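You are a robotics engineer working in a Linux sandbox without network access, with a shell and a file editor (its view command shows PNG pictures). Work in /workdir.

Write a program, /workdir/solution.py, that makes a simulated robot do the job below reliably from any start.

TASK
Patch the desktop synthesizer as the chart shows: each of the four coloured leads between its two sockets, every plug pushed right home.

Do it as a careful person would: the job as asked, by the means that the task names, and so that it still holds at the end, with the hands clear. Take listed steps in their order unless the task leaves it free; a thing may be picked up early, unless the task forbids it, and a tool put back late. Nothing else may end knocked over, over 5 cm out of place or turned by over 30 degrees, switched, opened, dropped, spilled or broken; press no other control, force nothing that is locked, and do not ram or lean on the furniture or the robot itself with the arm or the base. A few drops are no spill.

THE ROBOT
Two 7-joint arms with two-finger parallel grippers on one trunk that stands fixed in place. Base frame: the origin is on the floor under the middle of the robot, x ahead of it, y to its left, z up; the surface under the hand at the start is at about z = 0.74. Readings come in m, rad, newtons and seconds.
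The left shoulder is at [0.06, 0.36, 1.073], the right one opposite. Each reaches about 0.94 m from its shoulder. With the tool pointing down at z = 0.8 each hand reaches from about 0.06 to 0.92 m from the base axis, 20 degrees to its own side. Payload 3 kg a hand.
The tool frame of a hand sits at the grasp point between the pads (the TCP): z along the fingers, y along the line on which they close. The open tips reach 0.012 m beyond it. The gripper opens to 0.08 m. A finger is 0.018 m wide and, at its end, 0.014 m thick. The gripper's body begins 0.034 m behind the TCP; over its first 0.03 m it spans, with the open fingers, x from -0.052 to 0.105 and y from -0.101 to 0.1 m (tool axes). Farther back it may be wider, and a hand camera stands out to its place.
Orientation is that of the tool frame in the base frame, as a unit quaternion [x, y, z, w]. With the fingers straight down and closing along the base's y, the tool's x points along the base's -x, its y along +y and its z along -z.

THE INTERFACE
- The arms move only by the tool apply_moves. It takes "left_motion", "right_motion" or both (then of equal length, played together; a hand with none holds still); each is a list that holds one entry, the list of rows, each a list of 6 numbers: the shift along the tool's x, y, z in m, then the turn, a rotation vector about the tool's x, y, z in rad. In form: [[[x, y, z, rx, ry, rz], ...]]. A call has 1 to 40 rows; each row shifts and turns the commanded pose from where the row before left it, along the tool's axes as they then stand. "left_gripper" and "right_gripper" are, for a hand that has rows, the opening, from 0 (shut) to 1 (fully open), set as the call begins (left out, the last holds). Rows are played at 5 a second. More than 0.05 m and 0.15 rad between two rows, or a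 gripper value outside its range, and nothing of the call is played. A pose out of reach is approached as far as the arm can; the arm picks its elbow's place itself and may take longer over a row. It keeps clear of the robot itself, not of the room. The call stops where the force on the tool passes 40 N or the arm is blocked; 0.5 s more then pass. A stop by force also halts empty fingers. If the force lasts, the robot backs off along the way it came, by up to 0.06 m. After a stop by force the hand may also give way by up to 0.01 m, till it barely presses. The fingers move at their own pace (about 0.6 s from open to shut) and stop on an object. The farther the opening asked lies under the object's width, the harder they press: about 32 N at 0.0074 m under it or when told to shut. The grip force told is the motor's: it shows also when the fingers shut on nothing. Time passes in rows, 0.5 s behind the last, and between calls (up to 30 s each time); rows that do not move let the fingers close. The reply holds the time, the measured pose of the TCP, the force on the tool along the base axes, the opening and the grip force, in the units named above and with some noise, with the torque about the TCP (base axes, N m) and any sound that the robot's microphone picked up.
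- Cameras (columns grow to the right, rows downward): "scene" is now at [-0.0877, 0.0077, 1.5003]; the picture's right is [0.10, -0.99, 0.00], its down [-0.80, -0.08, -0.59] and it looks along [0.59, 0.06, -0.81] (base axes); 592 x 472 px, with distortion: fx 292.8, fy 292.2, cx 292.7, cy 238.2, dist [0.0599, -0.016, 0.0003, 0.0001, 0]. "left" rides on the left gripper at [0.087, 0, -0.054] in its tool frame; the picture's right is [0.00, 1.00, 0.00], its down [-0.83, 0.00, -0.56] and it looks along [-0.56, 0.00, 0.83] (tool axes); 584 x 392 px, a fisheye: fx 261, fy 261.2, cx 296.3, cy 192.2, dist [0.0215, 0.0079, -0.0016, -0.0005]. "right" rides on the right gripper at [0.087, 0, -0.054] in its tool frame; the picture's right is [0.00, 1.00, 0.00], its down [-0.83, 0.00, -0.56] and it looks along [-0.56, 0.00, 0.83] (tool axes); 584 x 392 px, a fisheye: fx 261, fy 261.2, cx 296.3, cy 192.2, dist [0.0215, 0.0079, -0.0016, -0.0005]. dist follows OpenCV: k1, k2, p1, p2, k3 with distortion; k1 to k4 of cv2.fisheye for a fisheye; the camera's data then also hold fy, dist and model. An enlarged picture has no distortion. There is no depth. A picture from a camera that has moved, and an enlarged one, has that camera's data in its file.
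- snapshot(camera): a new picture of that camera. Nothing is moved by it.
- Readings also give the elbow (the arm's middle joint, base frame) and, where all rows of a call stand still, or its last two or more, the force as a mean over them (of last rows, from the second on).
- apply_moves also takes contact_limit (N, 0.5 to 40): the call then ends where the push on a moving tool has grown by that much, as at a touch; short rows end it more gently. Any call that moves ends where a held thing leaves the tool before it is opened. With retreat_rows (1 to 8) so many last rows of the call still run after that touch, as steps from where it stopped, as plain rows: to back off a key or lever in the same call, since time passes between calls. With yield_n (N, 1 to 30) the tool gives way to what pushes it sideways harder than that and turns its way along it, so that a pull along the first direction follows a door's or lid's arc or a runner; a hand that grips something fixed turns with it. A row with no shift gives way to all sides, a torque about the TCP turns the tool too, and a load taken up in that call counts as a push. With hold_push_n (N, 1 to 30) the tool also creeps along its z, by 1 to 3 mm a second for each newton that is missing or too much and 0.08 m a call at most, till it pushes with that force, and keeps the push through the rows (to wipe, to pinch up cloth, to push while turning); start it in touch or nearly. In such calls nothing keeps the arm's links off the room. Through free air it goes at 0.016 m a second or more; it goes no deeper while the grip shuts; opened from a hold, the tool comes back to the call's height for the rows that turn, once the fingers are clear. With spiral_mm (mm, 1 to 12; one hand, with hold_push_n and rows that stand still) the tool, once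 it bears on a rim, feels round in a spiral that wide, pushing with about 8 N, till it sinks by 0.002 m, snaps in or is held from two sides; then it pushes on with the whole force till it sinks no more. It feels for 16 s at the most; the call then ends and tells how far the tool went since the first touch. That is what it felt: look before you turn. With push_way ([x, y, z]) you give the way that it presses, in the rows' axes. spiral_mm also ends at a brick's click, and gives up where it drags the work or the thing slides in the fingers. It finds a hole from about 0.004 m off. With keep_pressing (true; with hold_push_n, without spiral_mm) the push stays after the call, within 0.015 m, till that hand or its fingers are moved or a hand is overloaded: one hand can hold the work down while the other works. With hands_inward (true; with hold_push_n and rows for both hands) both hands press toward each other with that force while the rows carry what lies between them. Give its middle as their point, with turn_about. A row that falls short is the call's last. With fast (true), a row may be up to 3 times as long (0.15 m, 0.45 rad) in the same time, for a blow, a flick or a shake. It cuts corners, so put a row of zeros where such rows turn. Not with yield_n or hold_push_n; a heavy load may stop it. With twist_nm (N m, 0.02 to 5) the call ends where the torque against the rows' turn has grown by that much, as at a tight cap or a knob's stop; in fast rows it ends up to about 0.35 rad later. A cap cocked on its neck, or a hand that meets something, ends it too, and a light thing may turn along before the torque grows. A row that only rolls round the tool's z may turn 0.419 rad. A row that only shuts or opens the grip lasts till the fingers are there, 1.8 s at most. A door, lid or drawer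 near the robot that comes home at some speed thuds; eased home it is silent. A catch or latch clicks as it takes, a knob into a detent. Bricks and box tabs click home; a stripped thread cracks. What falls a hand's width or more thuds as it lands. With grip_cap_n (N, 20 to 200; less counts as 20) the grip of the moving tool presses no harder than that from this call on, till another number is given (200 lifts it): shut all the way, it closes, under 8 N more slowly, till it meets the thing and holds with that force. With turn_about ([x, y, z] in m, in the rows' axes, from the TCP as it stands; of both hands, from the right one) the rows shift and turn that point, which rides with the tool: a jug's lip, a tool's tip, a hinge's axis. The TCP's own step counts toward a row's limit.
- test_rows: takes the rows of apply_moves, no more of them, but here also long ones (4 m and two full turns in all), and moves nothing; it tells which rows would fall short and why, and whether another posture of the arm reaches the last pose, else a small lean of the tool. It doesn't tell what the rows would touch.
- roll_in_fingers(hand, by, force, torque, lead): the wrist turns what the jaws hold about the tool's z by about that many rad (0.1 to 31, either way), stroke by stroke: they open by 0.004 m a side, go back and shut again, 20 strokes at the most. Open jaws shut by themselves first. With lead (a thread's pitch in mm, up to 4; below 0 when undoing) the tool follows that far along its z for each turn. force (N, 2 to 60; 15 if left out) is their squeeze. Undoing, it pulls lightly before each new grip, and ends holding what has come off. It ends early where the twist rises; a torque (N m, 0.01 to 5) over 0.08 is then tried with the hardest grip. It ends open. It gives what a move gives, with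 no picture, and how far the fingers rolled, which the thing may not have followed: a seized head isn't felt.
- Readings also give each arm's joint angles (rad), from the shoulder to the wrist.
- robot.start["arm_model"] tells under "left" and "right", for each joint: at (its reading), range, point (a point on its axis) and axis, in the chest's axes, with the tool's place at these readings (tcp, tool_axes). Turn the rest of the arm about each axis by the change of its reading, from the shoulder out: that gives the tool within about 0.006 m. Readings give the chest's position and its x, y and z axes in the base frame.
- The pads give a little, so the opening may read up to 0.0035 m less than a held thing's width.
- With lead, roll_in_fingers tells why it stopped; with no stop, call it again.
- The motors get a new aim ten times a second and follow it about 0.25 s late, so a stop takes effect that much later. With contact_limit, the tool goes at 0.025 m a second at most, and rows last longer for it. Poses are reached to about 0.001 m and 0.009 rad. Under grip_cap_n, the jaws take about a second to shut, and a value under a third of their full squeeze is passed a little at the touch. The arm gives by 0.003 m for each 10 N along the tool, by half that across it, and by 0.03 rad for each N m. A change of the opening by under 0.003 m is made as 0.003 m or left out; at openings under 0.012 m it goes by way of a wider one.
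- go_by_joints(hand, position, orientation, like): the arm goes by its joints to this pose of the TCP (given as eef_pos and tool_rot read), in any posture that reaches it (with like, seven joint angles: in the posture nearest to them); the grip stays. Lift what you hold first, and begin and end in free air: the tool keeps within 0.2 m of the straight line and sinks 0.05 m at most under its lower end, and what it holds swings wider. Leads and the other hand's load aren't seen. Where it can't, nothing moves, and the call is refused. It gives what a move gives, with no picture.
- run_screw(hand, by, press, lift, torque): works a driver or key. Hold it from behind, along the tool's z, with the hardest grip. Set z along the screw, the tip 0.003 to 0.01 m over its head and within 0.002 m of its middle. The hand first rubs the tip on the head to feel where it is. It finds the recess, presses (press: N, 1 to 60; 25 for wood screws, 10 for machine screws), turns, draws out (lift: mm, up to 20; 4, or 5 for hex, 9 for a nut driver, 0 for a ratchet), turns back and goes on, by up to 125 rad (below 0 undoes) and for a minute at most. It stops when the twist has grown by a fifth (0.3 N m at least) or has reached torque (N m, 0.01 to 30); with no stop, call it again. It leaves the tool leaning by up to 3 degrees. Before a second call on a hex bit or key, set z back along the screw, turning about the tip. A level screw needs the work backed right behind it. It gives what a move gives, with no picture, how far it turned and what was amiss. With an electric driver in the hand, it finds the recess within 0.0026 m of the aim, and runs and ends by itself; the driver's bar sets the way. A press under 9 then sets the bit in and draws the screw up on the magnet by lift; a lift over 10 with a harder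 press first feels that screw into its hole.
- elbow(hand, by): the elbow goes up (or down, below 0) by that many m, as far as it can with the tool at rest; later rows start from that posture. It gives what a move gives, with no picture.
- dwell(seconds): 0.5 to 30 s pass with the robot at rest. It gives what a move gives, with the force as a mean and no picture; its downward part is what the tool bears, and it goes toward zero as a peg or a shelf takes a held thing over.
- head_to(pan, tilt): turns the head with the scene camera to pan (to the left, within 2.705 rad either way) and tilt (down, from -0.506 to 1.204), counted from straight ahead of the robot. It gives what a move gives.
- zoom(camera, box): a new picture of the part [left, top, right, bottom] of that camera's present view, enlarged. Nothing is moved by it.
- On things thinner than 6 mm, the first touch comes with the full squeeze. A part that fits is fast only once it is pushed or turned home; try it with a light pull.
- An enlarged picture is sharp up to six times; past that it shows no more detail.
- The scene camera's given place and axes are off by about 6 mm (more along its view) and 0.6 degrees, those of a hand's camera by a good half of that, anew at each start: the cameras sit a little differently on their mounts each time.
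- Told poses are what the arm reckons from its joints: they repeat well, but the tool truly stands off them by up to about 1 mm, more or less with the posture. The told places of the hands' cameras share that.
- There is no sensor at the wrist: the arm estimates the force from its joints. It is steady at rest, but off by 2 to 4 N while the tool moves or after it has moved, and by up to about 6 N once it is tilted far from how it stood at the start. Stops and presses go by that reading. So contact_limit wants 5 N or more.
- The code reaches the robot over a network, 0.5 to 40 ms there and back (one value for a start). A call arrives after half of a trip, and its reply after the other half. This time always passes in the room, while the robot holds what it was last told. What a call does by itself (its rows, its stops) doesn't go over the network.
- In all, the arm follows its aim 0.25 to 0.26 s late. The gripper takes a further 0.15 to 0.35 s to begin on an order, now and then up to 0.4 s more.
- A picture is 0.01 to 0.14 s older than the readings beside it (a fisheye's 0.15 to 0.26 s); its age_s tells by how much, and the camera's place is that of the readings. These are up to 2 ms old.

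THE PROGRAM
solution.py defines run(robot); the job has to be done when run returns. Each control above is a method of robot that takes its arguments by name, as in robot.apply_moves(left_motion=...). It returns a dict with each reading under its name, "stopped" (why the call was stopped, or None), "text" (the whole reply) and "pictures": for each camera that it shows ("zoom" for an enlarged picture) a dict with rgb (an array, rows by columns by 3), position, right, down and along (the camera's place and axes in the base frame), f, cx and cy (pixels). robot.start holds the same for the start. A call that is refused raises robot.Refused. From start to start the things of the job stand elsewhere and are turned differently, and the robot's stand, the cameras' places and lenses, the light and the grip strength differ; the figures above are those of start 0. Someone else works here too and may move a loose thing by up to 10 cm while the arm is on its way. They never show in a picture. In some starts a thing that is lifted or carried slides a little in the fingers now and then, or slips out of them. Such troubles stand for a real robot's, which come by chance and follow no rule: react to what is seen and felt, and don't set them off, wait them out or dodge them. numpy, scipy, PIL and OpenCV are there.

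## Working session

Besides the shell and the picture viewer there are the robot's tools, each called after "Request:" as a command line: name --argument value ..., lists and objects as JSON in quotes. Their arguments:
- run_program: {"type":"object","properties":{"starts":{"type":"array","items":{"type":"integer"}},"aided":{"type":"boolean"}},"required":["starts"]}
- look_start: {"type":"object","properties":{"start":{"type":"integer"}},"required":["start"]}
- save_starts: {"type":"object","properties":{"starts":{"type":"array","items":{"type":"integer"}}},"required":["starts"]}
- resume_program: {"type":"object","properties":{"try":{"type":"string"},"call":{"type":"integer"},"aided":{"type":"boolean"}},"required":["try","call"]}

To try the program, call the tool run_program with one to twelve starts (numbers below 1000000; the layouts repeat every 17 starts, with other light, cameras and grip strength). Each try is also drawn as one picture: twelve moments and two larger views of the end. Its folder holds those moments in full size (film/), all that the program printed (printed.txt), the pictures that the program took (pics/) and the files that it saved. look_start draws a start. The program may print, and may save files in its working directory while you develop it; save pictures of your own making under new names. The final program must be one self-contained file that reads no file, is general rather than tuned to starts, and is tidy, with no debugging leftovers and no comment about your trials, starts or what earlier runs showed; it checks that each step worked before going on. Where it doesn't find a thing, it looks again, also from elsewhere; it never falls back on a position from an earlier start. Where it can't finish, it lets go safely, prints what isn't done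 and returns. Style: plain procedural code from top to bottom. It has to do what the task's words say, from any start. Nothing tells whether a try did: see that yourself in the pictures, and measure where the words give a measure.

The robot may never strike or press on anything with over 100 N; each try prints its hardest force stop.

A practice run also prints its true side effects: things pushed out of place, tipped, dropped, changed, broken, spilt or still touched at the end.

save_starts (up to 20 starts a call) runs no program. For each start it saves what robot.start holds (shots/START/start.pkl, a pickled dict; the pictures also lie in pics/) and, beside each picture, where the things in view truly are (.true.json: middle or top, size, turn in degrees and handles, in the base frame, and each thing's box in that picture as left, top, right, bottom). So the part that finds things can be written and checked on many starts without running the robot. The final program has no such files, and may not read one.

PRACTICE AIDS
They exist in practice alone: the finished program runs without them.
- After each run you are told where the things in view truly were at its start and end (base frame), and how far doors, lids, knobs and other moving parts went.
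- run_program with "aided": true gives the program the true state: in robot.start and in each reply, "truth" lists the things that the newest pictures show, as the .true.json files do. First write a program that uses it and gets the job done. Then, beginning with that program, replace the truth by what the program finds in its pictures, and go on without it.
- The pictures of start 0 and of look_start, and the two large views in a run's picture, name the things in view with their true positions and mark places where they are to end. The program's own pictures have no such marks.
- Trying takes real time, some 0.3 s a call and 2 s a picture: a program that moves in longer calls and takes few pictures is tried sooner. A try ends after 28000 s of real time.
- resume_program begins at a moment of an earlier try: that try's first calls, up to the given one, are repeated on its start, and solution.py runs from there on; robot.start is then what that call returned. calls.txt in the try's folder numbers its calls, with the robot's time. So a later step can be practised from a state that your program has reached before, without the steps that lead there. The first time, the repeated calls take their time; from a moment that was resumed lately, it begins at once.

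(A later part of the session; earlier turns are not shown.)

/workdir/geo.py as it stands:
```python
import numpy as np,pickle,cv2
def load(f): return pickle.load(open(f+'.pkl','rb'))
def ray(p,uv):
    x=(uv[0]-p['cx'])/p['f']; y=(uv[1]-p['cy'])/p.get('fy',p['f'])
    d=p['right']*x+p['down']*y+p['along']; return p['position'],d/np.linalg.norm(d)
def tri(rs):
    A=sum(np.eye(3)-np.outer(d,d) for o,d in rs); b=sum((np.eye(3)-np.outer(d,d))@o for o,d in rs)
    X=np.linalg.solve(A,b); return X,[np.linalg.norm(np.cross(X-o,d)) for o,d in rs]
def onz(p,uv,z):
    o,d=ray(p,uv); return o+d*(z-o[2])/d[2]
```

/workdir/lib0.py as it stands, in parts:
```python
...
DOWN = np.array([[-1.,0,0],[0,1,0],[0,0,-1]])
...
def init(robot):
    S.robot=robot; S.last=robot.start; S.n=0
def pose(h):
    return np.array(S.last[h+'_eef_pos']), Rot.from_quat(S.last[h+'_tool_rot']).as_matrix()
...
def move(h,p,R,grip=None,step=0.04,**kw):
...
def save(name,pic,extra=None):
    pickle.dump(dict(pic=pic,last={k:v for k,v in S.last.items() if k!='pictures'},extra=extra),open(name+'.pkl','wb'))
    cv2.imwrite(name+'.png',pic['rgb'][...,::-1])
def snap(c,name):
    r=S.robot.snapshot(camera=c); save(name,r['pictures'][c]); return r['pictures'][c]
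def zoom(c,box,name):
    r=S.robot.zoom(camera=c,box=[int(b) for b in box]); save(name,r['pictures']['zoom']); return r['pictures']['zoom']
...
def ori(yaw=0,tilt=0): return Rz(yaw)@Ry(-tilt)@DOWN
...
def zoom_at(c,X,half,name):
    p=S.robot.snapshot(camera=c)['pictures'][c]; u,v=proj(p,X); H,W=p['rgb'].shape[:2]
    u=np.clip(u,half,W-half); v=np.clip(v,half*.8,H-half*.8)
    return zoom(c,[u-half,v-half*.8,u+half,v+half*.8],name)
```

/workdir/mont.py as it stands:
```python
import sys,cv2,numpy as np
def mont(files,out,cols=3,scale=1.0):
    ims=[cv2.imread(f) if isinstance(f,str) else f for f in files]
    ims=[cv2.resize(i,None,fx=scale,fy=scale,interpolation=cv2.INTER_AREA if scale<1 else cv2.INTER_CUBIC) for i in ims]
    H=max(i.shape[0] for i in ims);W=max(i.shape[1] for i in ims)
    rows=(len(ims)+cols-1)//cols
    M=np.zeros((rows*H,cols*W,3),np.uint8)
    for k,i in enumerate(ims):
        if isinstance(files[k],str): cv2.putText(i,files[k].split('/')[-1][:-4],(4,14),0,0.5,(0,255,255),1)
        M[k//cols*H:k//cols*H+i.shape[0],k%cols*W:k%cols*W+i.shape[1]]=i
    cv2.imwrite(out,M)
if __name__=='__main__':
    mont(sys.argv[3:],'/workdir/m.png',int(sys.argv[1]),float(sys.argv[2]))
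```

```bash
cd /workdir/runs/005_start0; head -12 printed.txt; python3 /workdir/mont.py 3 1 g0.png g1.png g2.png p0.png p2.png p3.png p4.png p5.png p7.png
```

```text
move right [ 0.5   -0.358  1.05 ] -> [ 0.4996 -0.3585  1.0504] rot err [ 0.002 -0.004 -0.002] F [3.1, 0.7, 0.7] gap 0.0801 None []
move left [0.703 0.092 0.95 ] -> [0.7029 0.0917 0.9512] rot err [ 0.002  0.004 -0.002] F [0.2, 0.0, 0.1] gap 0.0801 None []
move left [0.683 0.142 0.93 ] -> [0.6833 0.1422 0.9305] rot err [-0.005 -0.004 -0.001] F [1.2, 0.1, 0.8] gap 0.0801 None []
move left [0.683 0.072 0.93 ] -> [0.6832 0.0723 0.9305] rot err [0.003 0.001 0.002] F [0.7, -0.7, 0.4] gap 0.0801 None []
move left [0.663 0.092 0.9  ] -> [0.6631 0.0917 0.9006] rot err [-0.004 -0.001 -0.001] F [2.5, -1.5, 1.1] gap 0.0801 None []
move left [0.693 0.152 1.   ] -> [0.6923 0.1508 1.0003] rot err [-0.002  0.001  0.   ] F [2.2, 0.4, 1.8] gap 0.0801 None []
move left [0.693 0.142 0.96 ] -> [0.6923 0.1423 0.9595] rot err [0.004 0.002 0.   ] F [2.2, -0.9, 1.1] gap 0.0801 None []
move left [0.693 0.122 0.96 ] -> [0.6933 0.1224 0.9602] rot err [-0.001 -0.003  0.004] F [1.7, -0.4, -0.9] gap 0.0801 None []
move left [0.703 0.092 0.88 ] -> [0.7025 0.0922 0.8805] rot err [-0.002  0.002 -0.002] F [2.3, -1.2, -0.1] gap 0.0801 None []
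move left [0.45 0.1  1.05] -> [0.4493 0.1009 1.0495] rot err [-0.003 -0.    -0.004] F [1.9, 0.6, 0.6] gap 0.0238 None []
move left [0.45 0.1  1.05] -> [0.4506 0.0997 1.0496] rot err [0.006 0.001 0.001] F [1.3, -0.1, 0.7] gap 0.0238 None []
move left [0.45 0.1  1.05] -> [0.4503 0.1001 1.0498] rot err [-0.009 -0.003  0.009] F [2.9, -1.8, 1.9] gap 0.0238 None []
```

View /workdir/m.png

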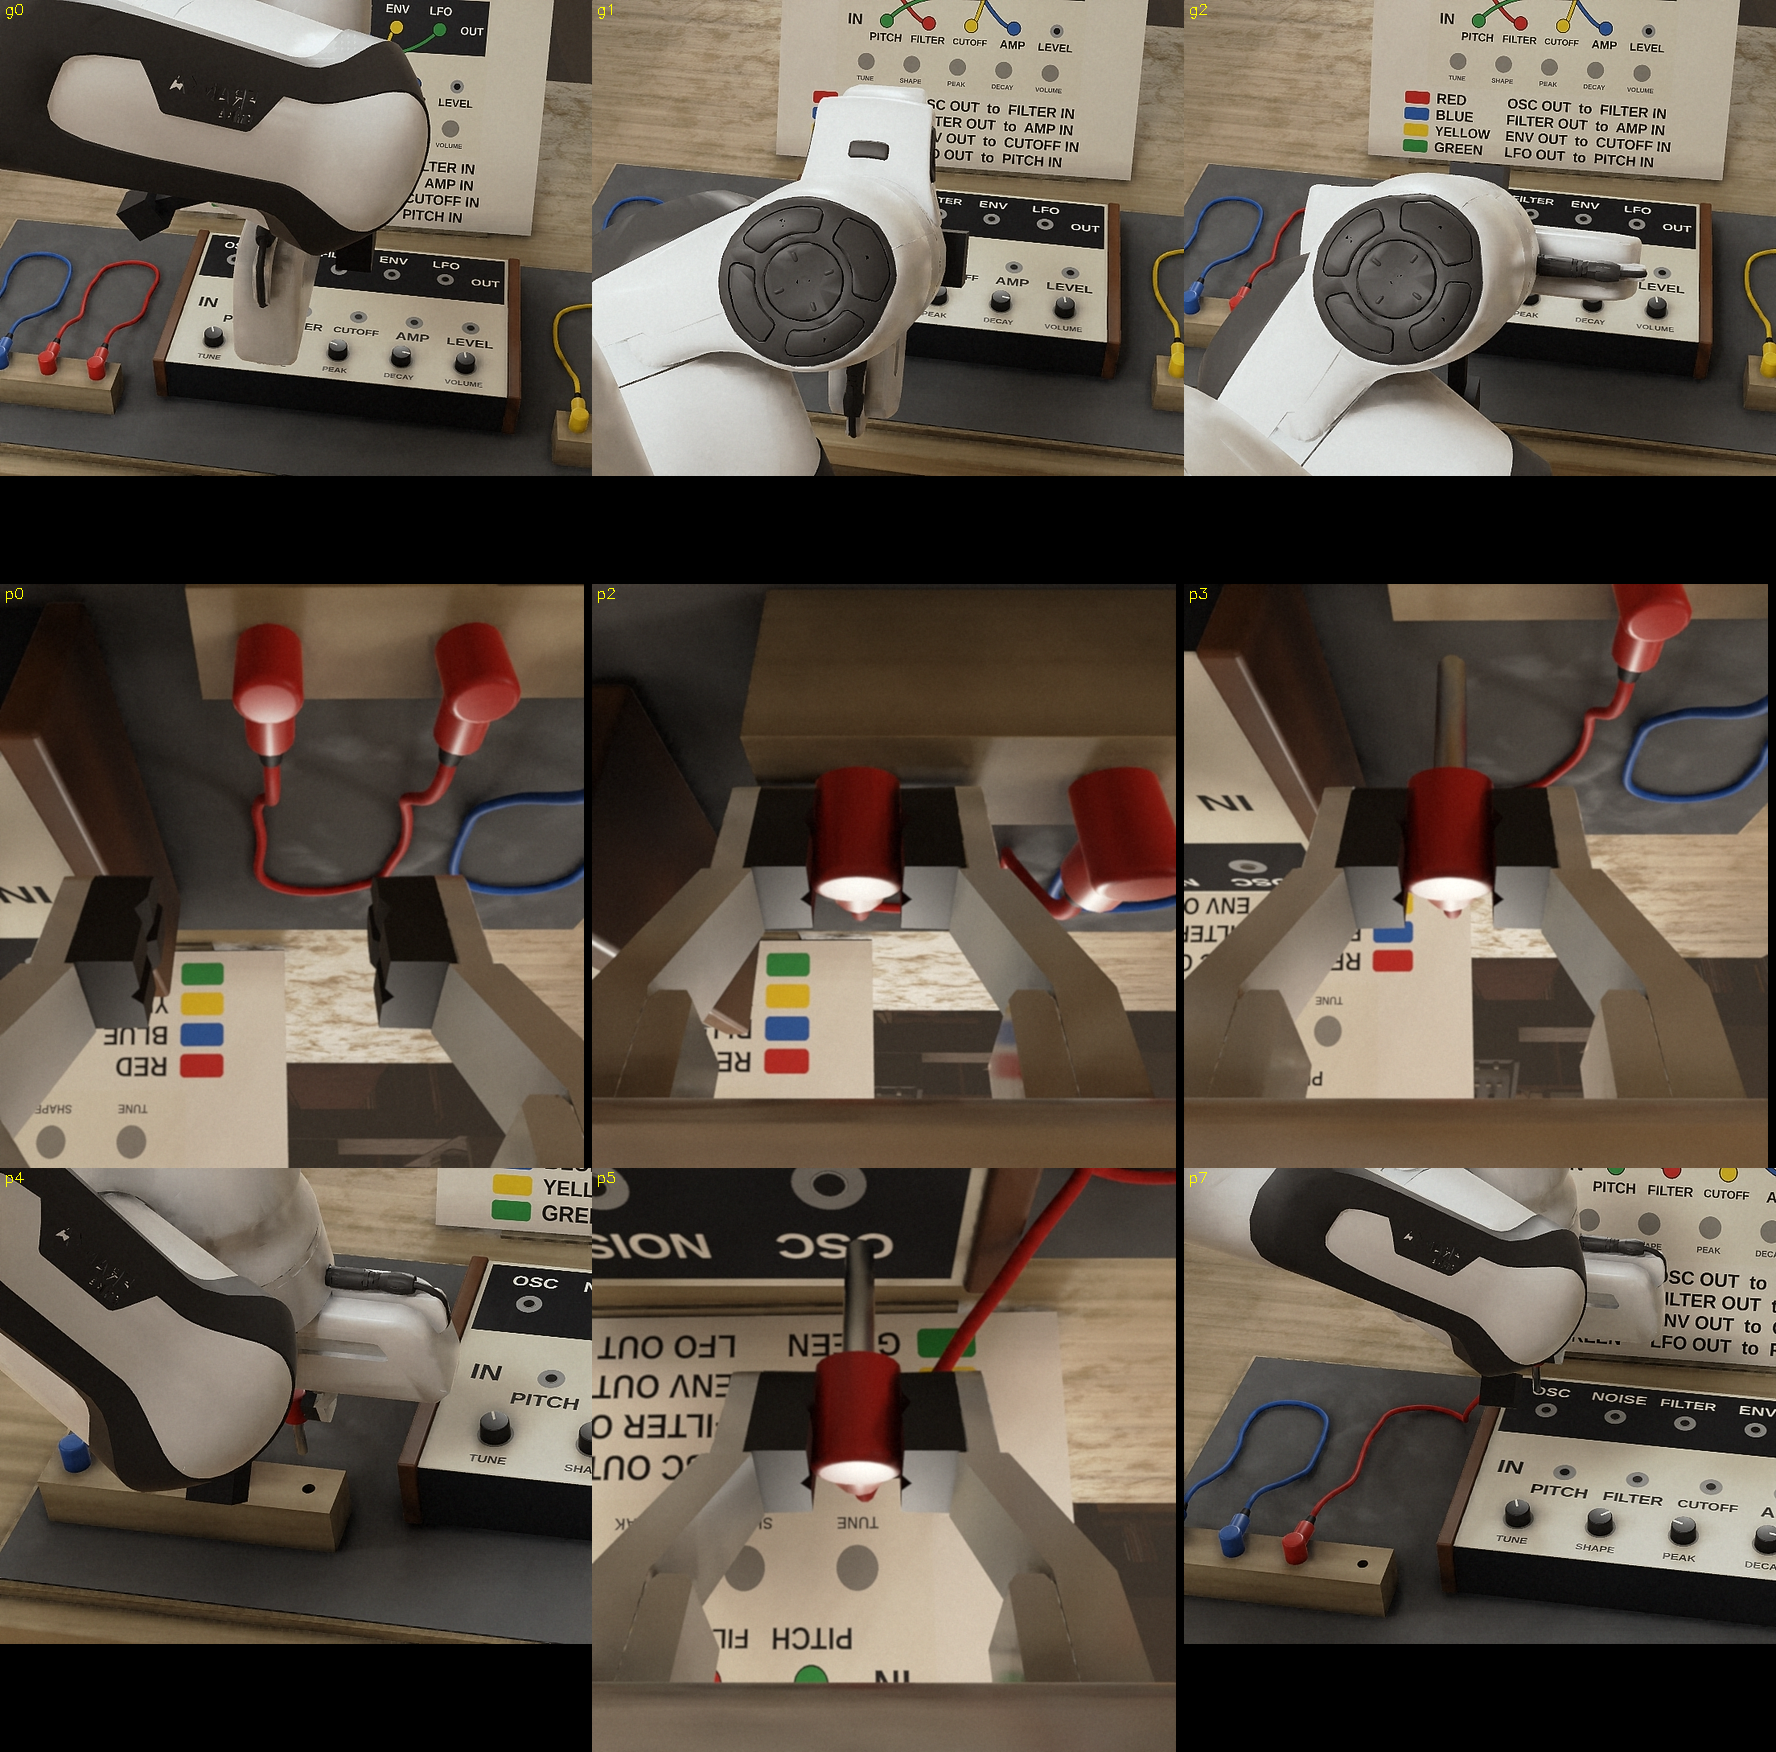

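```bash
cd /workdir; cat > ba.py <<'E'
import numpy as np,cv2,pickle,sys
from scipy.spatial.transform import Rotation as Rot
from scipy.optimize import least_squares
from scipy.ndimage import map_coordinates
from geo import load
from mont import mont
np.set_printoptions(precision=4,suppress=True,linewidth=150)
def project(p,X,fix=np.zeros(6)):
    R=np.c_[p['right'],p['down'],p['along']]
    o=p['position']+R@fix[:3]; R=R@Rot.from_rotvec(fix[3:]).as_matrix()
    d=(np.asarray(X,float)-o)@R; x,y,z=d[...,0],d[...,1],d[...,2]
    if p.get('model')=='fisheye':
        r=np.hypot(x,y)+1e-12;t=np.arctan2(r,z); k=p['dist']; s=t*(1+k[0]*t**2+k[1]*t**4+k[2]*t**6+k[3]*t**8)/r
    else: s=1/z
    return np.stack([p['cx']+p['f']*x*s,p['cy']+p.get('fy',p['f'])*y*s],-1)
def flat(p,c,half,res,fix=np.zeros(6)):
    g=np.arange(-half,half+res/2,res); U,V=np.meshgrid(g,g,indexing='ij')
    P=np.stack([c[0]+U,c[1]+V,c[2]+0*U],-1); m=project(p,P,fix).astype(np.float32)
    return cv2.remap(p['rgb'],m[...,0],m[...,1],cv2.INTER_LINEAR),g
D='runs/005_start0/'
X,Y=0.723,0.092
S0=np.array([[X+0.063,Y+0.1305-0.058*k,0.796] for k in range(5)]+[[X-0.01,Y+0.1015-0.058*k,0.796] for k in range(5)])
obs=[];tiles=[]
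for suf in ['','z']:
  for k in range(8):
    p=load(D+f'c{k}{suf}')['pic']; row=[]
    for j,s in enumerate(S0):
        im,g=flat(p,s,0.02,0.00025); G=im.astype(np.float32).mean(2)
        t=np.arange(-0.012,0.0121,0.00025); r=np.hypot(*np.meshgrid(t,t))
        T=np.where(r<0.0036,0.1,np.where(r<0.0085,0.55,0.15 if j<5 else 0.85)).astype(np.float32); T=cv2.GaussianBlur(T,(0,0),1.5)
        M=cv2.matchTemplate(G,T,cv2.TM_CCOEFF_NORMED); _,sc,_,(a,b)=cv2.minMaxLoc(M)
        ok=sc>0.8 and 0<a<M.shape[1]-1 and 0<b<M.shape[0]-1
        if ok:
            da=.5*(M[b,a-1]-M[b,a+1])/(M[b,a-1]+M[b,a+1]-2*sc); db=.5*(M[b-1,a]-M[b+1,a])/(M[b-1,a]+M[b+1,a]-2*sc)
            q=s+[g[0]+0.012+(b+db)*.00025,g[0]+0.012+(a+da)*.00025,0]
            obs.append((p,j,project(p,q),suf,k))
        im=im.copy(); cv2.putText(im,'%.2f'%sc,(2,12),0,0.45,(0,255,0),1); row.append(im[...,::-1])
    if suf=='z': tiles+=row
mont(tiles,'m.png',10,0.8)
for sel in ['','z']:
    O=[o for o in obs if o[3]==sel]
    def res(x):
        S=x[8:].reshape(10,3)
        return np.concatenate([(project(p,S[j],x[:6])-uv+x[6:8]*0)/p['f'] for p,j,uv,_,_ in O])
    r=least_squares(res,np.r_[np.zeros(8),S0.ravel()],loss='soft_l1',f_scale=0.001,x_scale=0.01)
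    print(sel,len(O),'fix',r.x[:8],'rms mrad',r.fun.std()*1e3); S=r.x[8:].reshape(10,3); print((S-[X,Y,0]).T); print(np.linalg.norm(np.diff(S,axis=0),axis=1))
    print([round(float(np.sqrt(np.mean(r.fun.reshape(-1,2)[[o[4]==k for o in O]]**2))*1e3),2) for k in range(8)])
E
python3 ba.py
```

```text
 75 fix [ 0.0032  0.0024  0.0018  0.0022 -0.0011  0.0008  0.0295  0.0035] rms mrad 0.3418985112380995
[[ 0.0579  0.0582  0.0585  0.0586  0.0588 -0.012  -0.0118 -0.0115 -0.0112 -0.011 ]
 [ 0.1232  0.0682  0.0132 -0.0419 -0.0968  0.0949  0.0399 -0.0152 -0.0701 -0.1249]
 [ 0.8026  0.8026  0.8025  0.8026  0.8026  0.8026  0.8027  0.8026  0.8027  0.8027]]
[0.0551 0.055  0.055  0.0549 0.2044 0.055  0.0551 0.0549 0.0548]
[0.31, 0.38, 0.24, 0.37, 0.2, 0.34, 0.33, 0.5]
z 73 fix [ 0.0029  0.0022  0.0017  0.0025 -0.0017  0.0012  0.0265  0.0164] rms mrad 0.48004502759775153
[[ 0.0579  0.0582  0.0584  0.0586  0.0588 -0.012  -0.0117 -0.0114 -0.0113 -0.0108]
 [ 0.1232  0.0681  0.0131 -0.042  -0.0968  0.0949  0.0398 -0.0153 -0.0702 -0.1252]
 [ 0.8028  0.8027  0.8027  0.8027  0.8028  0.8027  0.8026  0.8026  0.8027  0.8026]]
[0.0551 0.055  0.0551 0.0549 0.2044 0.0551 0.0551 0.055  0.0549]
[0.3, 0.25, 0.33, 0.23, 0.17, 0.28, 0.26, 1.24]
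```

View /workdir/m.png

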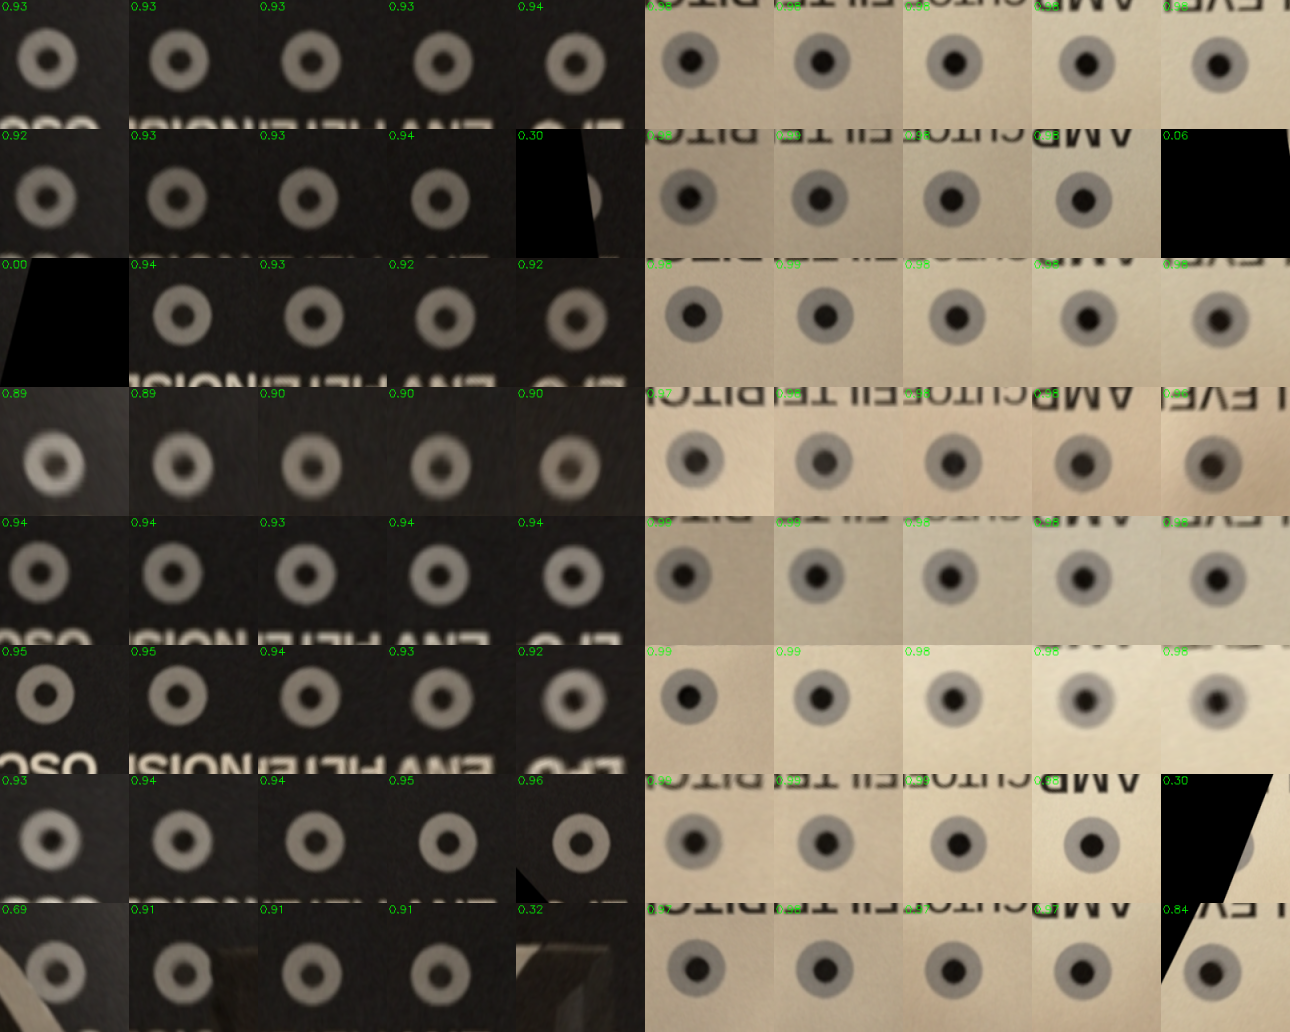

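```bash
cd /workdir; cat >> lib0.py <<'E'
def rel(h,d,**kw):
    p0,R0=pose(h)
    S.last=S.robot.apply_moves(**{h+'_motion':[[[float(v) for v in R0.T@np.array(d)]+[0,0,0]]+[[0]*6]*kw.pop('still',0)]},**kw)
    q,Q=pose(h)
    print('rel',np.round(d,4),'->',q,np.round(Rot.from_matrix(Q@DOWN.T).as_rotvec(),4),'F',S.last[h+'_ft_force'],S.last.get(h+'_mean force'),'gap',S.last[h+'_finger_gap'],S.last['stopped'],[ (k,v) for k,v in S.last.items() if 'sound' in k or 'heard' in k])
    return S.last
E
cat lib0.py > solution.py; cat >> solution.py <<'E'
def run(robot):
    init(robot)
    for i in range(3): rel('left',[0,0,0])
    T=np.array([0.723+0.0579,0.092+0.1232,0.8026+0.0228+0.022+0.004])
    for i in range(4):
        rel('left',T-pose('left')[0])
    zoom('left',[220,170,380,350],'a0')
    for i in range(16):
        r=rel('left',[0,0,-0.002],still=2)
        if i in(2,5,10,15): zoom('left',[220,170,380,350],f'a{i}')
        if r['stopped'] or r['left_ft_force'][2]>30: break
    print(r['text'])
    rel('left',[0,0,0],left_gripper=0.4,still=3)
    zoom('left',[220,170,380,350],'b0')
    move('left',T+[0,0,0.05],ori(0,0.26))
    zoom('left',[220,140,380,320],'b1')
    move('left',T+[-0.1,0.2,0.15],ori(0,0))
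    zoom_at('scene',[0.74,0.25,0.8],50,'b2')
E
```

```text
(no output)
```

Request:
resume_program --try "005_start0" --call 67 --aided true

```text
start 0: the program ran to its end; ended at 89 s after 35 calls; force stops 0; side effects: none; picture: runs/006_start0/film.png
truly, at the start (base frame, m): red angled lead middle [0.734, 0.341, 0.766]; red angled plug middle [0.623, 0.365, 0.779], turned -90.0 degrees; red angled plug middle [0.624, 0.317, 0.779], turned -90.0 degrees; blue angled lead middle [0.734, 0.438, 0.766]; blue angled plug middle [0.623, 0.461, 0.779], turned -90.0 degrees; blue angled plug middle [0.623, 0.413, 0.779], turned -90.0 degrees; yellow angled lead middle [0.737, -0.157, 0.766]; yellow angled plug middle [0.626, -0.133, 0.779], turned -90.0 degrees; yellow angled plug middle [0.626, -0.181, 0.779], turned -90.0 degrees; green angled lead middle [0.738, -0.253, 0.766]; green angled plug middle [0.627, -0.229, 0.779], turned -90.0 degrees; green angled plug middle [0.627, -0.277, 0.779], turned -90.0 degrees; desktop synthesizer middle [0.723, 0.092, 0.782], turned -90.0 degrees; patching board middle [0.713, 0.092, 0.762], turned -90.0 degrees
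truly, at the end (base frame, m): red angled lead middle [0.774, 0.312, 0.782]; red angled plug middle [0.623, 0.364, 0.779], turned -96.0 degrees; red angled plug middle [0.792, 0.216, 0.808], turned -91.0 degrees; blue angled lead middle [0.734, 0.438, 0.766]; blue angled plug middle [0.623, 0.461, 0.779], turned -90.0 degrees; blue angled plug middle [0.623, 0.413, 0.779], turned -90.0 degrees; yellow angled lead middle [0.737, -0.157, 0.766]; yellow angled plug middle [0.626, -0.133, 0.779], turned -90.0 degrees; yellow angled plug middle [0.626, -0.181, 0.779], turned -90.0 degrees; green angled lead middle [0.738, -0.253, 0.766]; green angled plug middle [0.627, -0.229, 0.779], turned -90.0 degrees; green angled plug middle [0.627, -0.277, 0.779], turned -90.0 degrees; desktop synthesizer middle [0.723, 0.092, 0.782], turned -90.0 degrees; patching board middle [0.713, 0.092, 0.762], turned -90.0 degrees
]
rel [ 0.     0.    -0.002] -> [0.7811 0.2163 0.8373] [ 0.002  -0.2566  0.006 ] F [0.9, -0.4, 3.9] [0.73, -0.14, 3.81] gap 0.0147 None []
rel [ 0.     0.    -0.002] -> [0.7812 0.216  0.8364] [ 0.004  -0.2566  0.006 ] F [0.6, 1.9, 7.2] [0.53, 1.96, 7.2] gap 0.0147 None []
rel [ 0.     0.    -0.002] -> [0.7811 0.2159 0.8358] [ 0.004  -0.2566  0.006 ] F [-0.6, 2.7, 9.0] [-0.69, 2.64, 9.1] gap 0.015 None []
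rel [ 0.     0.    -0.002] -> [0.7811 0.216  0.8326] [ 0.004  -0.2586  0.006 ] F [0.5, 1.5, 7.5] [0.9, 1.32, 7.68] gap 0.015 None []
rel [ 0.     0.    -0.002] -> [0.781  0.2162 0.8304] [ 0.004  -0.2629  0.006 ] F [1.1, 3.0, 6.6] [2.4, 2.09, 6.2] gap 0.015 None []
rel [ 0.     0.    -0.002] -> [0.781  0.2162 0.8304] [ 0.004  -0.2629  0.006 ] F [0.2, 3.4, 9.1] [0.12, 3.45, 9.02] gap 0.015 None []
rel [ 0.     0.    -0.002] -> [0.781  0.2162 0.8301] [ 0.002  -0.2648  0.006 ] F [0.5, 1.1, 10.8] [0.44, 1.13, 10.88] gap 0.015 None []
rel [ 0.     0.    -0.002] -> [0.781  0.2161 0.8298] [ 0.004  -0.2648  0.006 ] F [-1.2, 3.4, 14.5] [-1.22, 3.32, 14.31] gap 0.0147 None []
rel [ 0.     0.    -0.002] -> [0.7809 0.2159 0.829 ] [ 0.004  -0.2668  0.006 ] F [-4.2, 3.4, 17.3] [-4.29, 3.34, 17.34] gap 0.0147 None []
time: 83.6
left_eef_pos: [0.7809, 0.2159, 0.829]
left_tool_rot: [-0.003, 0.991, 0.002, 0.133]
left_ft_force: [-4.2, 3.4, 17.3]
left_mean force: [-4.29, 3.34, 17.34]
left_ft_torque: [0.25, 0.23, 0.13]
left_finger_gap: 0.0147
left_grasp_force: 32.0
left_joint angles: [-0.182, 0.852, 0.44, 1.597, -0.686, 0.572, 0.634]
left_elbow: [0.3491, 0.377, 1.2251]
right_eef_pos: [0.4996, -0.3578, 1.0507]
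right_tool_rot: [0.001, 1.0, 0.0, 0.001]
right_ft_force: [1.9, -0.6, 0.1]
right_mean force: [1.85, -0.53, -0.05]
right_ft_torque: [0.2, 0.35, 0.04]
right_finger_gap: 0.0801
right_grasp_force: 0.0
right_joint angles: [0.054, -0.3, -0.047, 2.45, -0.017, 0.988, 0.019]
right_elbow: [0.046, -0.365, 1.3991]
left joints allow a turn about the tool's z of: [4.363, -2.269]
chest position: [-0.0005, -0.0, 1.073]
chest axes: [[1.0, 0.0, 0.0006], [0.0, 1.0, 0.0], [-0.0006, 0.0, 1.0]]
head pan, tilt: [0.152, 0.702]
rel [0 0 0] -> [0.7808 0.2159 0.829 ] [ 0.004  -0.2688  0.006 ] F [1.6, -1.7, 1.4] [1.62, -1.59, 1.5] gap 0.0318 None []
move left [0.7809 0.2152 0.9014] -> [0.7809 0.2162 0.8925] rot err [-0.008  0.007 -0.003] F [1.1, -0.8, 0.7] gap 0.0318 None []
move left [0.6809 0.4152 1.0014] -> [0.6806 0.4141 1.0024] rot err [ 0.002 -0.002 -0.004] F [0.9, -1.6, 0.3] gap 0.0318 None []
```

```bash
cd /workdir/runs/006_start0; head -16 printed.txt; python3 /workdir/mont.py 3 0.8 a0.png a5.png a15.png b0.png b1.png b2.png
```

```text
rel [0 0 0] -> [0.7871 0.2234 0.8602] [ 0.     -0.2566  0.006 ] F [1.7, -0.8, 2.0] [3.17, -0.43, 0.95] gap 0.015 None []
rel [0 0 0] -> [0.787  0.2233 0.8604] [ 0.     -0.2566  0.006 ] F [1.4, -1.0, 2.1] [1.46, -0.84, 2.06] gap 0.015 None []
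rel [0 0 0] -> [0.787  0.2233 0.8604] [ 0.     -0.2566  0.006 ] F [1.4, -0.8, 2.1] [1.46, -0.84, 2.0] gap 0.015 None []
rel [-0.0061 -0.0081 -0.009 ] -> [0.7808 0.2152 0.8519] [ 0.     -0.2566  0.006 ] F [2.0, -1.8, 0.7] None gap 0.0147 None []
rel [ 0.0001  0.     -0.0005] -> [0.7806 0.2148 0.8515] [ 0.     -0.2566  0.006 ] F [3.1, -0.3, 1.6] None gap 0.0147 None []
rel [ 0.0003  0.0004 -0.0001] -> [0.7816 0.2152 0.8506] [ 0.     -0.2566  0.006 ] F [0.1, 0.0, 0.2] None gap 0.0147 None []
rel [-0.0007  0.      0.0008] -> [0.7807 0.2157 0.8523] [ 0.     -0.2566  0.006 ] F [0.3, 0.1, 1.9] None gap 0.0147 None []
rel [ 0.     0.    -0.002] -> [0.7808 0.2154 0.8499] [ 0.     -0.2566  0.006 ] F [0.5, 0.1, 0.5] [0.56, 0.25, 0.52] gap 0.0147 None []
rel [ 0.     0.    -0.002] -> [0.7808 0.2154 0.848 ] [ 0.     -0.2566  0.006 ] F [1.6, -0.8, 1.7] [1.59, -0.68, 1.65] gap 0.0147 None []
rel [ 0.     0.    -0.002] -> [0.7807 0.2154 0.846 ] [ 0.     -0.2566  0.006 ] F [2.3, -2.0, 0.2] [2.23, -1.93, 0.39] gap 0.0147 None []
rel [ 0.     0.    -0.002] -> [0.7809 0.2161 0.8441] [ 0.004  -0.2566  0.006 ] F [2.2, 1.9, 1.1] [2.13, 1.34, 1.09] gap 0.0147 None []
rel [ 0.     0.    -0.002] -> [0.7813 0.216  0.8423] [ 0.004  -0.2566  0.006 ] F [0.4, 1.6, 1.5] [0.37, 1.59, 1.39] gap 0.0147 None []
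rel [ 0.     0.    -0.002] -> [0.7807 0.216  0.8402] [ 0.002  -0.2566  0.006 ] F [1.5, 0.6, 0.6] [1.55, 0.75, 0.72] gap 0.0147 None []
rel [ 0.     0.    -0.002] -> [0.7808 0.216  0.8384] [ 0.004  -0.2566  0.006 ] F [-0.5, 2.7, 1.4] [-0.46, 2.63, 1.37] gap 0.0147 None []
rel [ 0.     0.    -0.002] -> [0.7811 0.2163 0.8373] [ 0.002  -0.2566  0.006 ] F [0.9, -0.4, 3.9] [0.73, -0.14, 3.81] gap 0.0147 None []
rel [ 0.     0.    -0.002] -> [0.7812 0.216  0.8364] [ 0.004  -0.2566  0.006 ] F [0.6, 1.9, 7.2] [0.53, 1.96, 7.2] gap 0.0147 None []
```

View /workdir/m.png

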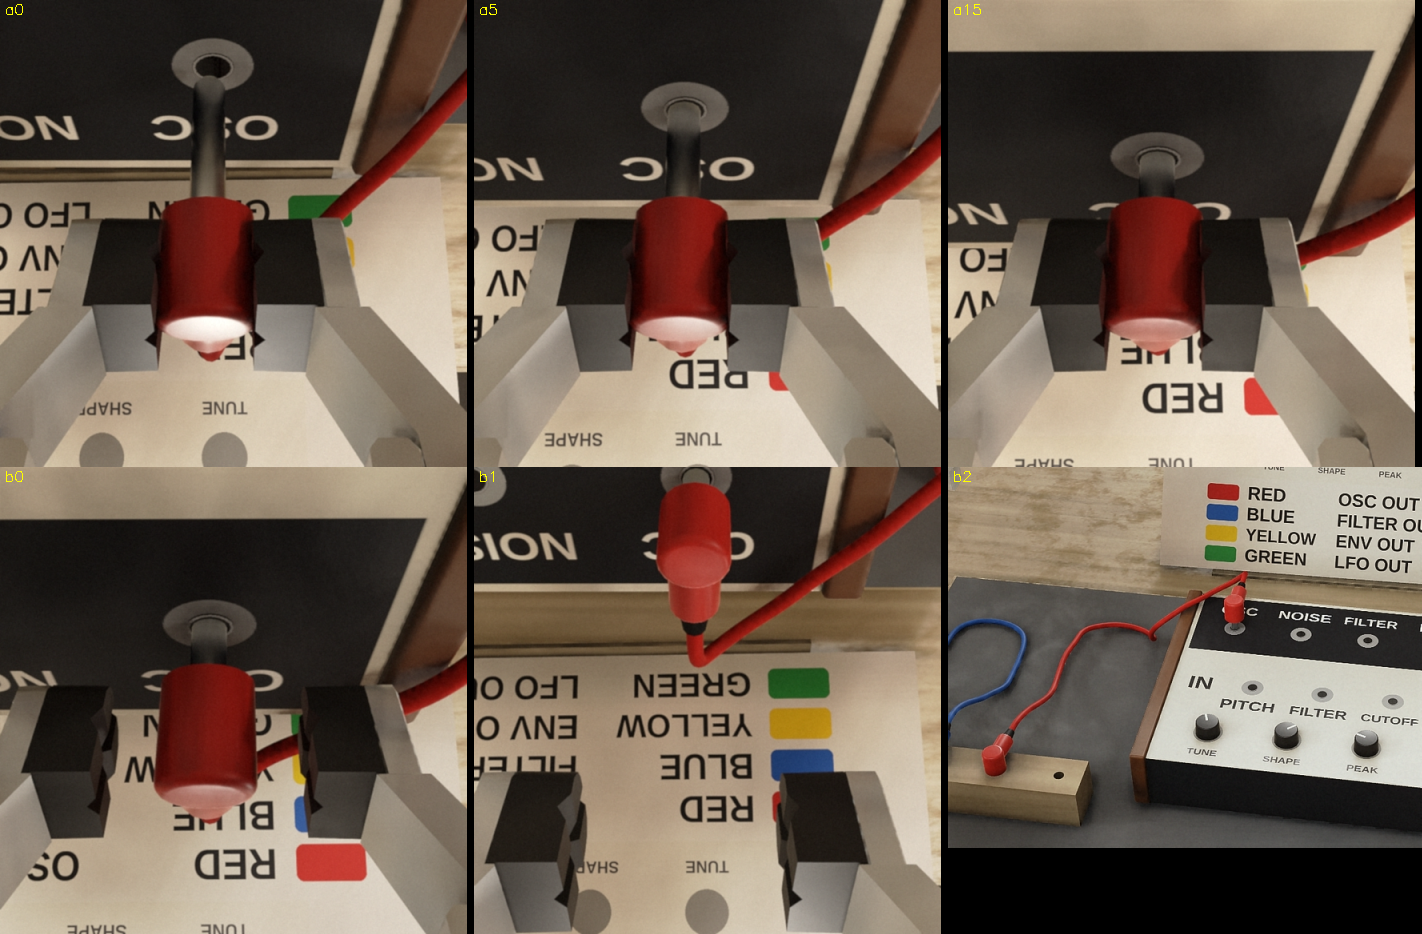

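```bash
cd /workdir; cat lib0.py > solution.py; cat >> solution.py <<'E'
def show(tag):
    r=S.last; q,Q=pose('left')
    print(tag,r['time'],q,np.round(Rot.from_matrix(Q@DOWN.T).as_rotvec(),4),r['left_ft_force'],r['left_finger_gap'],r['stopped'],[l for l in r['text'].split('\n') if not l.startswith(('left','right','chest','head','time'))])
def run(robot):
    init(robot)
    T=np.array([0.723+0.0579,0.092+0.1232,0.8026+0.0228+0.022+0.004])
    rel('left',T-pose('left')[0])
    way=[float(v) for v in ori(0,0.26).T@[0,0,-1]]
    for f in (12,20,25,30):
        S.last=robot.apply_moves(left_motion=[[[0]*6]*10],hold_push_n=f,push_way=way); show(f)
        z=robot.zoom(camera='left',box=[220,170,380,350]); save(f'a{f}',z['pictures']['zoom']); print([t for t in z['truth'] if t['name']=='red angled plug'])
    rel('left',[0,0,0],left_gripper=0.4,still=3)
    move('left',T+[0,0,0.02],ori(0,0.26))
    move('left',T+[0,0,0.0],ori(0,0.26),grip=0)
    S.last=robot.apply_moves(left_motion=[[[float(0.005*v) for v in way]+[0,0,0]]*5],contact_limit=6); show('touch')
    for f in (10,20,30):
        S.last=robot.apply_moves(left_motion=[[[0]*6]*10],hold_push_n=f,push_way=way); show(f)
    z=robot.zoom(camera='left',box=[220,170,380,350]); save(f'b',z['pictures']['zoom']); print([t for t in z['truth'] if t['name']=='red angled plug'])
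    move('left',T+[0,0,0.02],ori(0,0.26))
    # look at the left gripper with the right camera
    move('left',[0.55,0.1,0.95],ori(0,0),grip=0.2)
    move('right',[0.55,-0.15,1.0],ori(1.57,0))
    move('right',[0.55,-0.12,1.04],ori(1.57,0.7))
    snap('right','g0'); zoom_at('right',[0.52,0.1,0.99],100,'g1')
    move('left',[0.55,0.1,0.95],ori(1.57,0),grip=0.2)
    zoom_at('right',[0.55,0.1,0.99],100,'g2')
E
```

```text
(no output)
```

Request:
resume_program --try "005_start0" --call 67 --aided true

```text
start 0: the program ran to its end; ended at 96 s after 27 calls; force stops 0; side effects: none; picture: runs/007_start0/film.png
truly, at the start (base frame, m): red angled lead middle [0.734, 0.341, 0.766]; red angled plug middle [0.623, 0.365, 0.779], turned -90.0 degrees; red angled plug middle [0.624, 0.317, 0.779], turned -90.0 degrees; blue angled lead middle [0.734, 0.438, 0.766]; blue angled plug middle [0.623, 0.461, 0.779], turned -90.0 degrees; blue angled plug middle [0.623, 0.413, 0.779], turned -90.0 degrees; yellow angled lead middle [0.737, -0.157, 0.766]; yellow angled plug middle [0.626, -0.133, 0.779], turned -90.0 degrees; yellow angled plug middle [0.626, -0.181, 0.779], turned -90.0 degrees; green angled lead middle [0.738, -0.253, 0.766]; green angled plug middle [0.627, -0.229, 0.779], turned -90.0 degrees; green angled plug middle [0.627, -0.277, 0.779], turned -90.0 degrees; desktop synthesizer middle [0.723, 0.092, 0.782], turned -90.0 degrees; patching board middle [0.713, 0.092, 0.762], turned -90.0 degrees
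truly, at the end (base frame, m): red angled lead middle [0.774, 0.311, 0.781]; red angled plug middle [0.623, 0.364, 0.779], turned -95.0 degrees; red angled plug middle [0.792, 0.215, 0.797], turned -98.0 degrees; blue angled lead middle [0.734, 0.438, 0.766]; blue angled plug middle [0.623, 0.461, 0.779], turned -90.0 degrees; blue angled plug middle [0.623, 0.413, 0.779], turned -90.0 degrees; yellow angled lead middle [0.737, -0.157, 0.766]; yellow angled plug middle [0.626, -0.133, 0.779], turned -90.0 degrees; yellow angled plug middle [0.626, -0.181, 0.779], turned -90.0 degrees; green angled lead middle [0.738, -0.253, 0.766]; green angled plug middle [0.627, -0.229, 0.779], turned -90.0 degrees; green angled plug middle [0.627, -0.277, 0.779], turned -90.0 degrees; desktop synthesizer middle [0.724, 0.092, 0.782], turned -90.0 degrees; patching board middle [0.714, 0.092, 0.762], turned -90.0 degrees
 'red angled plug', 'centre': [0.793, 0.215, 0.807], 'size': [0.016, 0.039, 0.048], 'yaw': -97.0, 'tilt': 1, 'foot_top_z': [0.783, 0.832]}]
30 70.5 [0.7816 0.2162 0.8173] [ 0.     -0.2668  0.006 ] [-9.2, 6.8, 30.8] 0.015 None ['heard: snap']
[{'name': 'red angled plug', 'centre': [0.623, 0.364, 0.779], 'size': [0.016, 0.039, 0.048], 'yaw': -95.0, 'tilt': 0, 'foot_top_z': [0.755, 0.803]}, {'name': 'red angled plug', 'centre': [0.792, 0.215, 0.798], 'size': [0.016, 0.039, 0.048], 'yaw': -98.0, 'tilt': 1, 'foot_top_z': [0.774, 0.822]}]
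rel [0 0 0] -> [0.7817 0.2155 0.8173] [ 0.     -0.2668  0.006 ] F [1.4, 0.5, 3.2] [2.36, 0.26, 2.1] gap 0.0318 None []
move left [0.7809 0.2152 0.8714] -> [0.7801 0.2133 0.8534] rot err [-0.002  0.003 -0.002] F [2.9, -0.3, 1.0] gap 0.0322 None []
move left [0.7809 0.2152 0.8514] -> [0.7812 0.216  0.8519] rot err [-0.002  0.003 -0.002] F [0.8, 0.1, 1.3] gap 0.0 None []
touch 77.4 [0.7813 0.2154 0.8364] [-0.002  -0.2566 -0.002 ] [0.8, 0.3, 1.2] 0.0 stopped in row 5 (left hand): the force on the tool changed by as much as was asked; the commanded pose now lies on the row's line, as far along as the tool got ["stopped in row 5 (left hand): the force on the tool changed by as much as was asked; the commanded pose now lies on the row's line, as far along as the tool got"]
10 79.9 [0.7817 0.2156 0.8363] [ 0.     -0.2586 -0.002 ] [-2.3, 1.6, 9.8] 0.0 None []
20 82.4 [0.7817 0.2154 0.8352] [ 0.     -0.2586 -0.002 ] [-6.4, 0.4, 20.6] 0.0 None []
30 85.0 [0.7817 0.2154 0.8351] [ 0.     -0.2629 -0.002 ] [-10.0, 1.4, 29.2] 0.0 None []
[{'name': 'red angled plug', 'centre': [0.623, 0.364, 0.779], 'size': [0.016, 0.039, 0.048], 'yaw': -95.0, 'tilt': 0, 'foot_top_z': [0.755, 0.803]}, {'name': 'red angled plug', 'centre': [0.793, 0.215, 0.797], 'size': [0.016, 0.039, 0.048], 'yaw': -98.0, 'tilt': 1, 'foot_top_z': [0.773, 0.821]}]
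move left [0.7809 0.2152 0.8714] -> [0.7808 0.2157 0.8538] rot err [ 0.002  0.005 -0.002] F [1.0, 0.8, 0.7] gap 0.0 None []
move left [0.55 0.1  0.95] -> [0.5498 0.0987 0.95  ] rot err [ 0.002 -0.004  0.006] F [2.7, 0.9, 0.7] gap 0.0161 None []
move right [ 0.55 -0.15  1.  ] -> [ 0.5503 -0.1502  0.9997] rot err [-0.006  0.003  0.004] F [1.0, -1.3, 0.0] gap 0.0801 None []
move right [ 0.55 -0.12  1.04] -> [ 0.5497 -0.1199  1.0403] rot err [ 0.002 -0.003 -0.   ] F [3.4, -2.4, -2.1] gap 0.0801 None []
move left [0.55 0.1  0.95] -> [0.5497 0.1006 0.951 ] rot err [-0.001  0.004 -0.002] F [1.7, -0.6, 0.4] gap 0.0161 None []
```

```bash
cd /workdir/runs/007_start0; head -9 printed.txt | cut -c1-200; grep -o "centre': \[0.79[^}]*" printed.txt; python3 /workdir/mont.py 3 0.9 a25.png a30.png b.png g0.png g1.png g2.png
```

```text
rel [-0.0058 -0.0091 -0.0099] -> [0.7816 0.2152 0.8508] [ 0.     -0.2566  0.006 ] F [1.6, -0.2, 0.2] None gap 0.015 None []
12 62.8 [0.7815 0.2158 0.8343] [ 0.004  -0.2586  0.006 ] [-4.0, 4.9, 10.6] 0.015 None []
[{'name': 'red angled plug', 'centre': [0.623, 0.364, 0.779], 'size': [0.016, 0.039, 0.048], 'yaw': -95.0, 'tilt': 0, 'foot_top_z': [0.755, 0.803]}, {'name': 'red angled plug', 'centre': [0.793, 0.216
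20 65.4 [0.7812 0.2162 0.8302] [ 0.002  -0.2629  0.006 ] [-5.2, 5.6, 19.7] 0.015 None []
[{'name': 'red angled plug', 'centre': [0.623, 0.364, 0.779], 'size': [0.016, 0.039, 0.048], 'yaw': -95.0, 'tilt': 0, 'foot_top_z': [0.755, 0.803]}, {'name': 'red angled plug', 'centre': [0.793, 0.216
25 68.0 [0.7812 0.2162 0.8273] [ 0.002  -0.2629  0.006 ] [-8.6, 6.3, 24.6] 0.015 None []
[{'name': 'red angled plug', 'centre': [0.623, 0.364, 0.779], 'size': [0.016, 0.039, 0.048], 'yaw': -95.0, 'tilt': 0, 'foot_top_z': [0.755, 0.803]}, {'name': 'red angled plug', 'centre': [0.793, 0.215
30 70.5 [0.7816 0.2162 0.8173] [ 0.     -0.2668  0.006 ] [-9.2, 6.8, 30.8] 0.015 None ['heard: snap']
[{'name': 'red angled plug', 'centre': [0.623, 0.364, 0.779], 'size': [0.016, 0.039, 0.048], 'yaw': -95.0, 'tilt': 0, 'foot_top_z': [0.755, 0.803]}, {'name': 'red angled plug', 'centre': [0.792, 0.215
centre': [0.793, 0.216, 0.813], 'size': [0.016, 0.039, 0.048], 'yaw': -92.0, 'tilt': 2, 'foot_top_z': [0.789, 0.838]
centre': [0.793, 0.216, 0.81], 'size': [0.016, 0.039, 0.048], 'yaw': -94.0, 'tilt': 2, 'foot_top_z': [0.785, 0.834]
centre': [0.793, 0.215, 0.807], 'size': [0.016, 0.039, 0.048], 'yaw': -97.0, 'tilt': 1, 'foot_top_z': [0.783, 0.832]
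centre': [0.792, 0.215, 0.798], 'size': [0.016, 0.039, 0.048], 'yaw': -98.0, 'tilt': 1, 'foot_top_z': [0.774, 0.822]
centre': [0.793, 0.215, 0.797], 'size': [0.016, 0.039, 0.048], 'yaw': -98.0, 'tilt': 1, 'foot_top_z': [0.773, 0.821]
```

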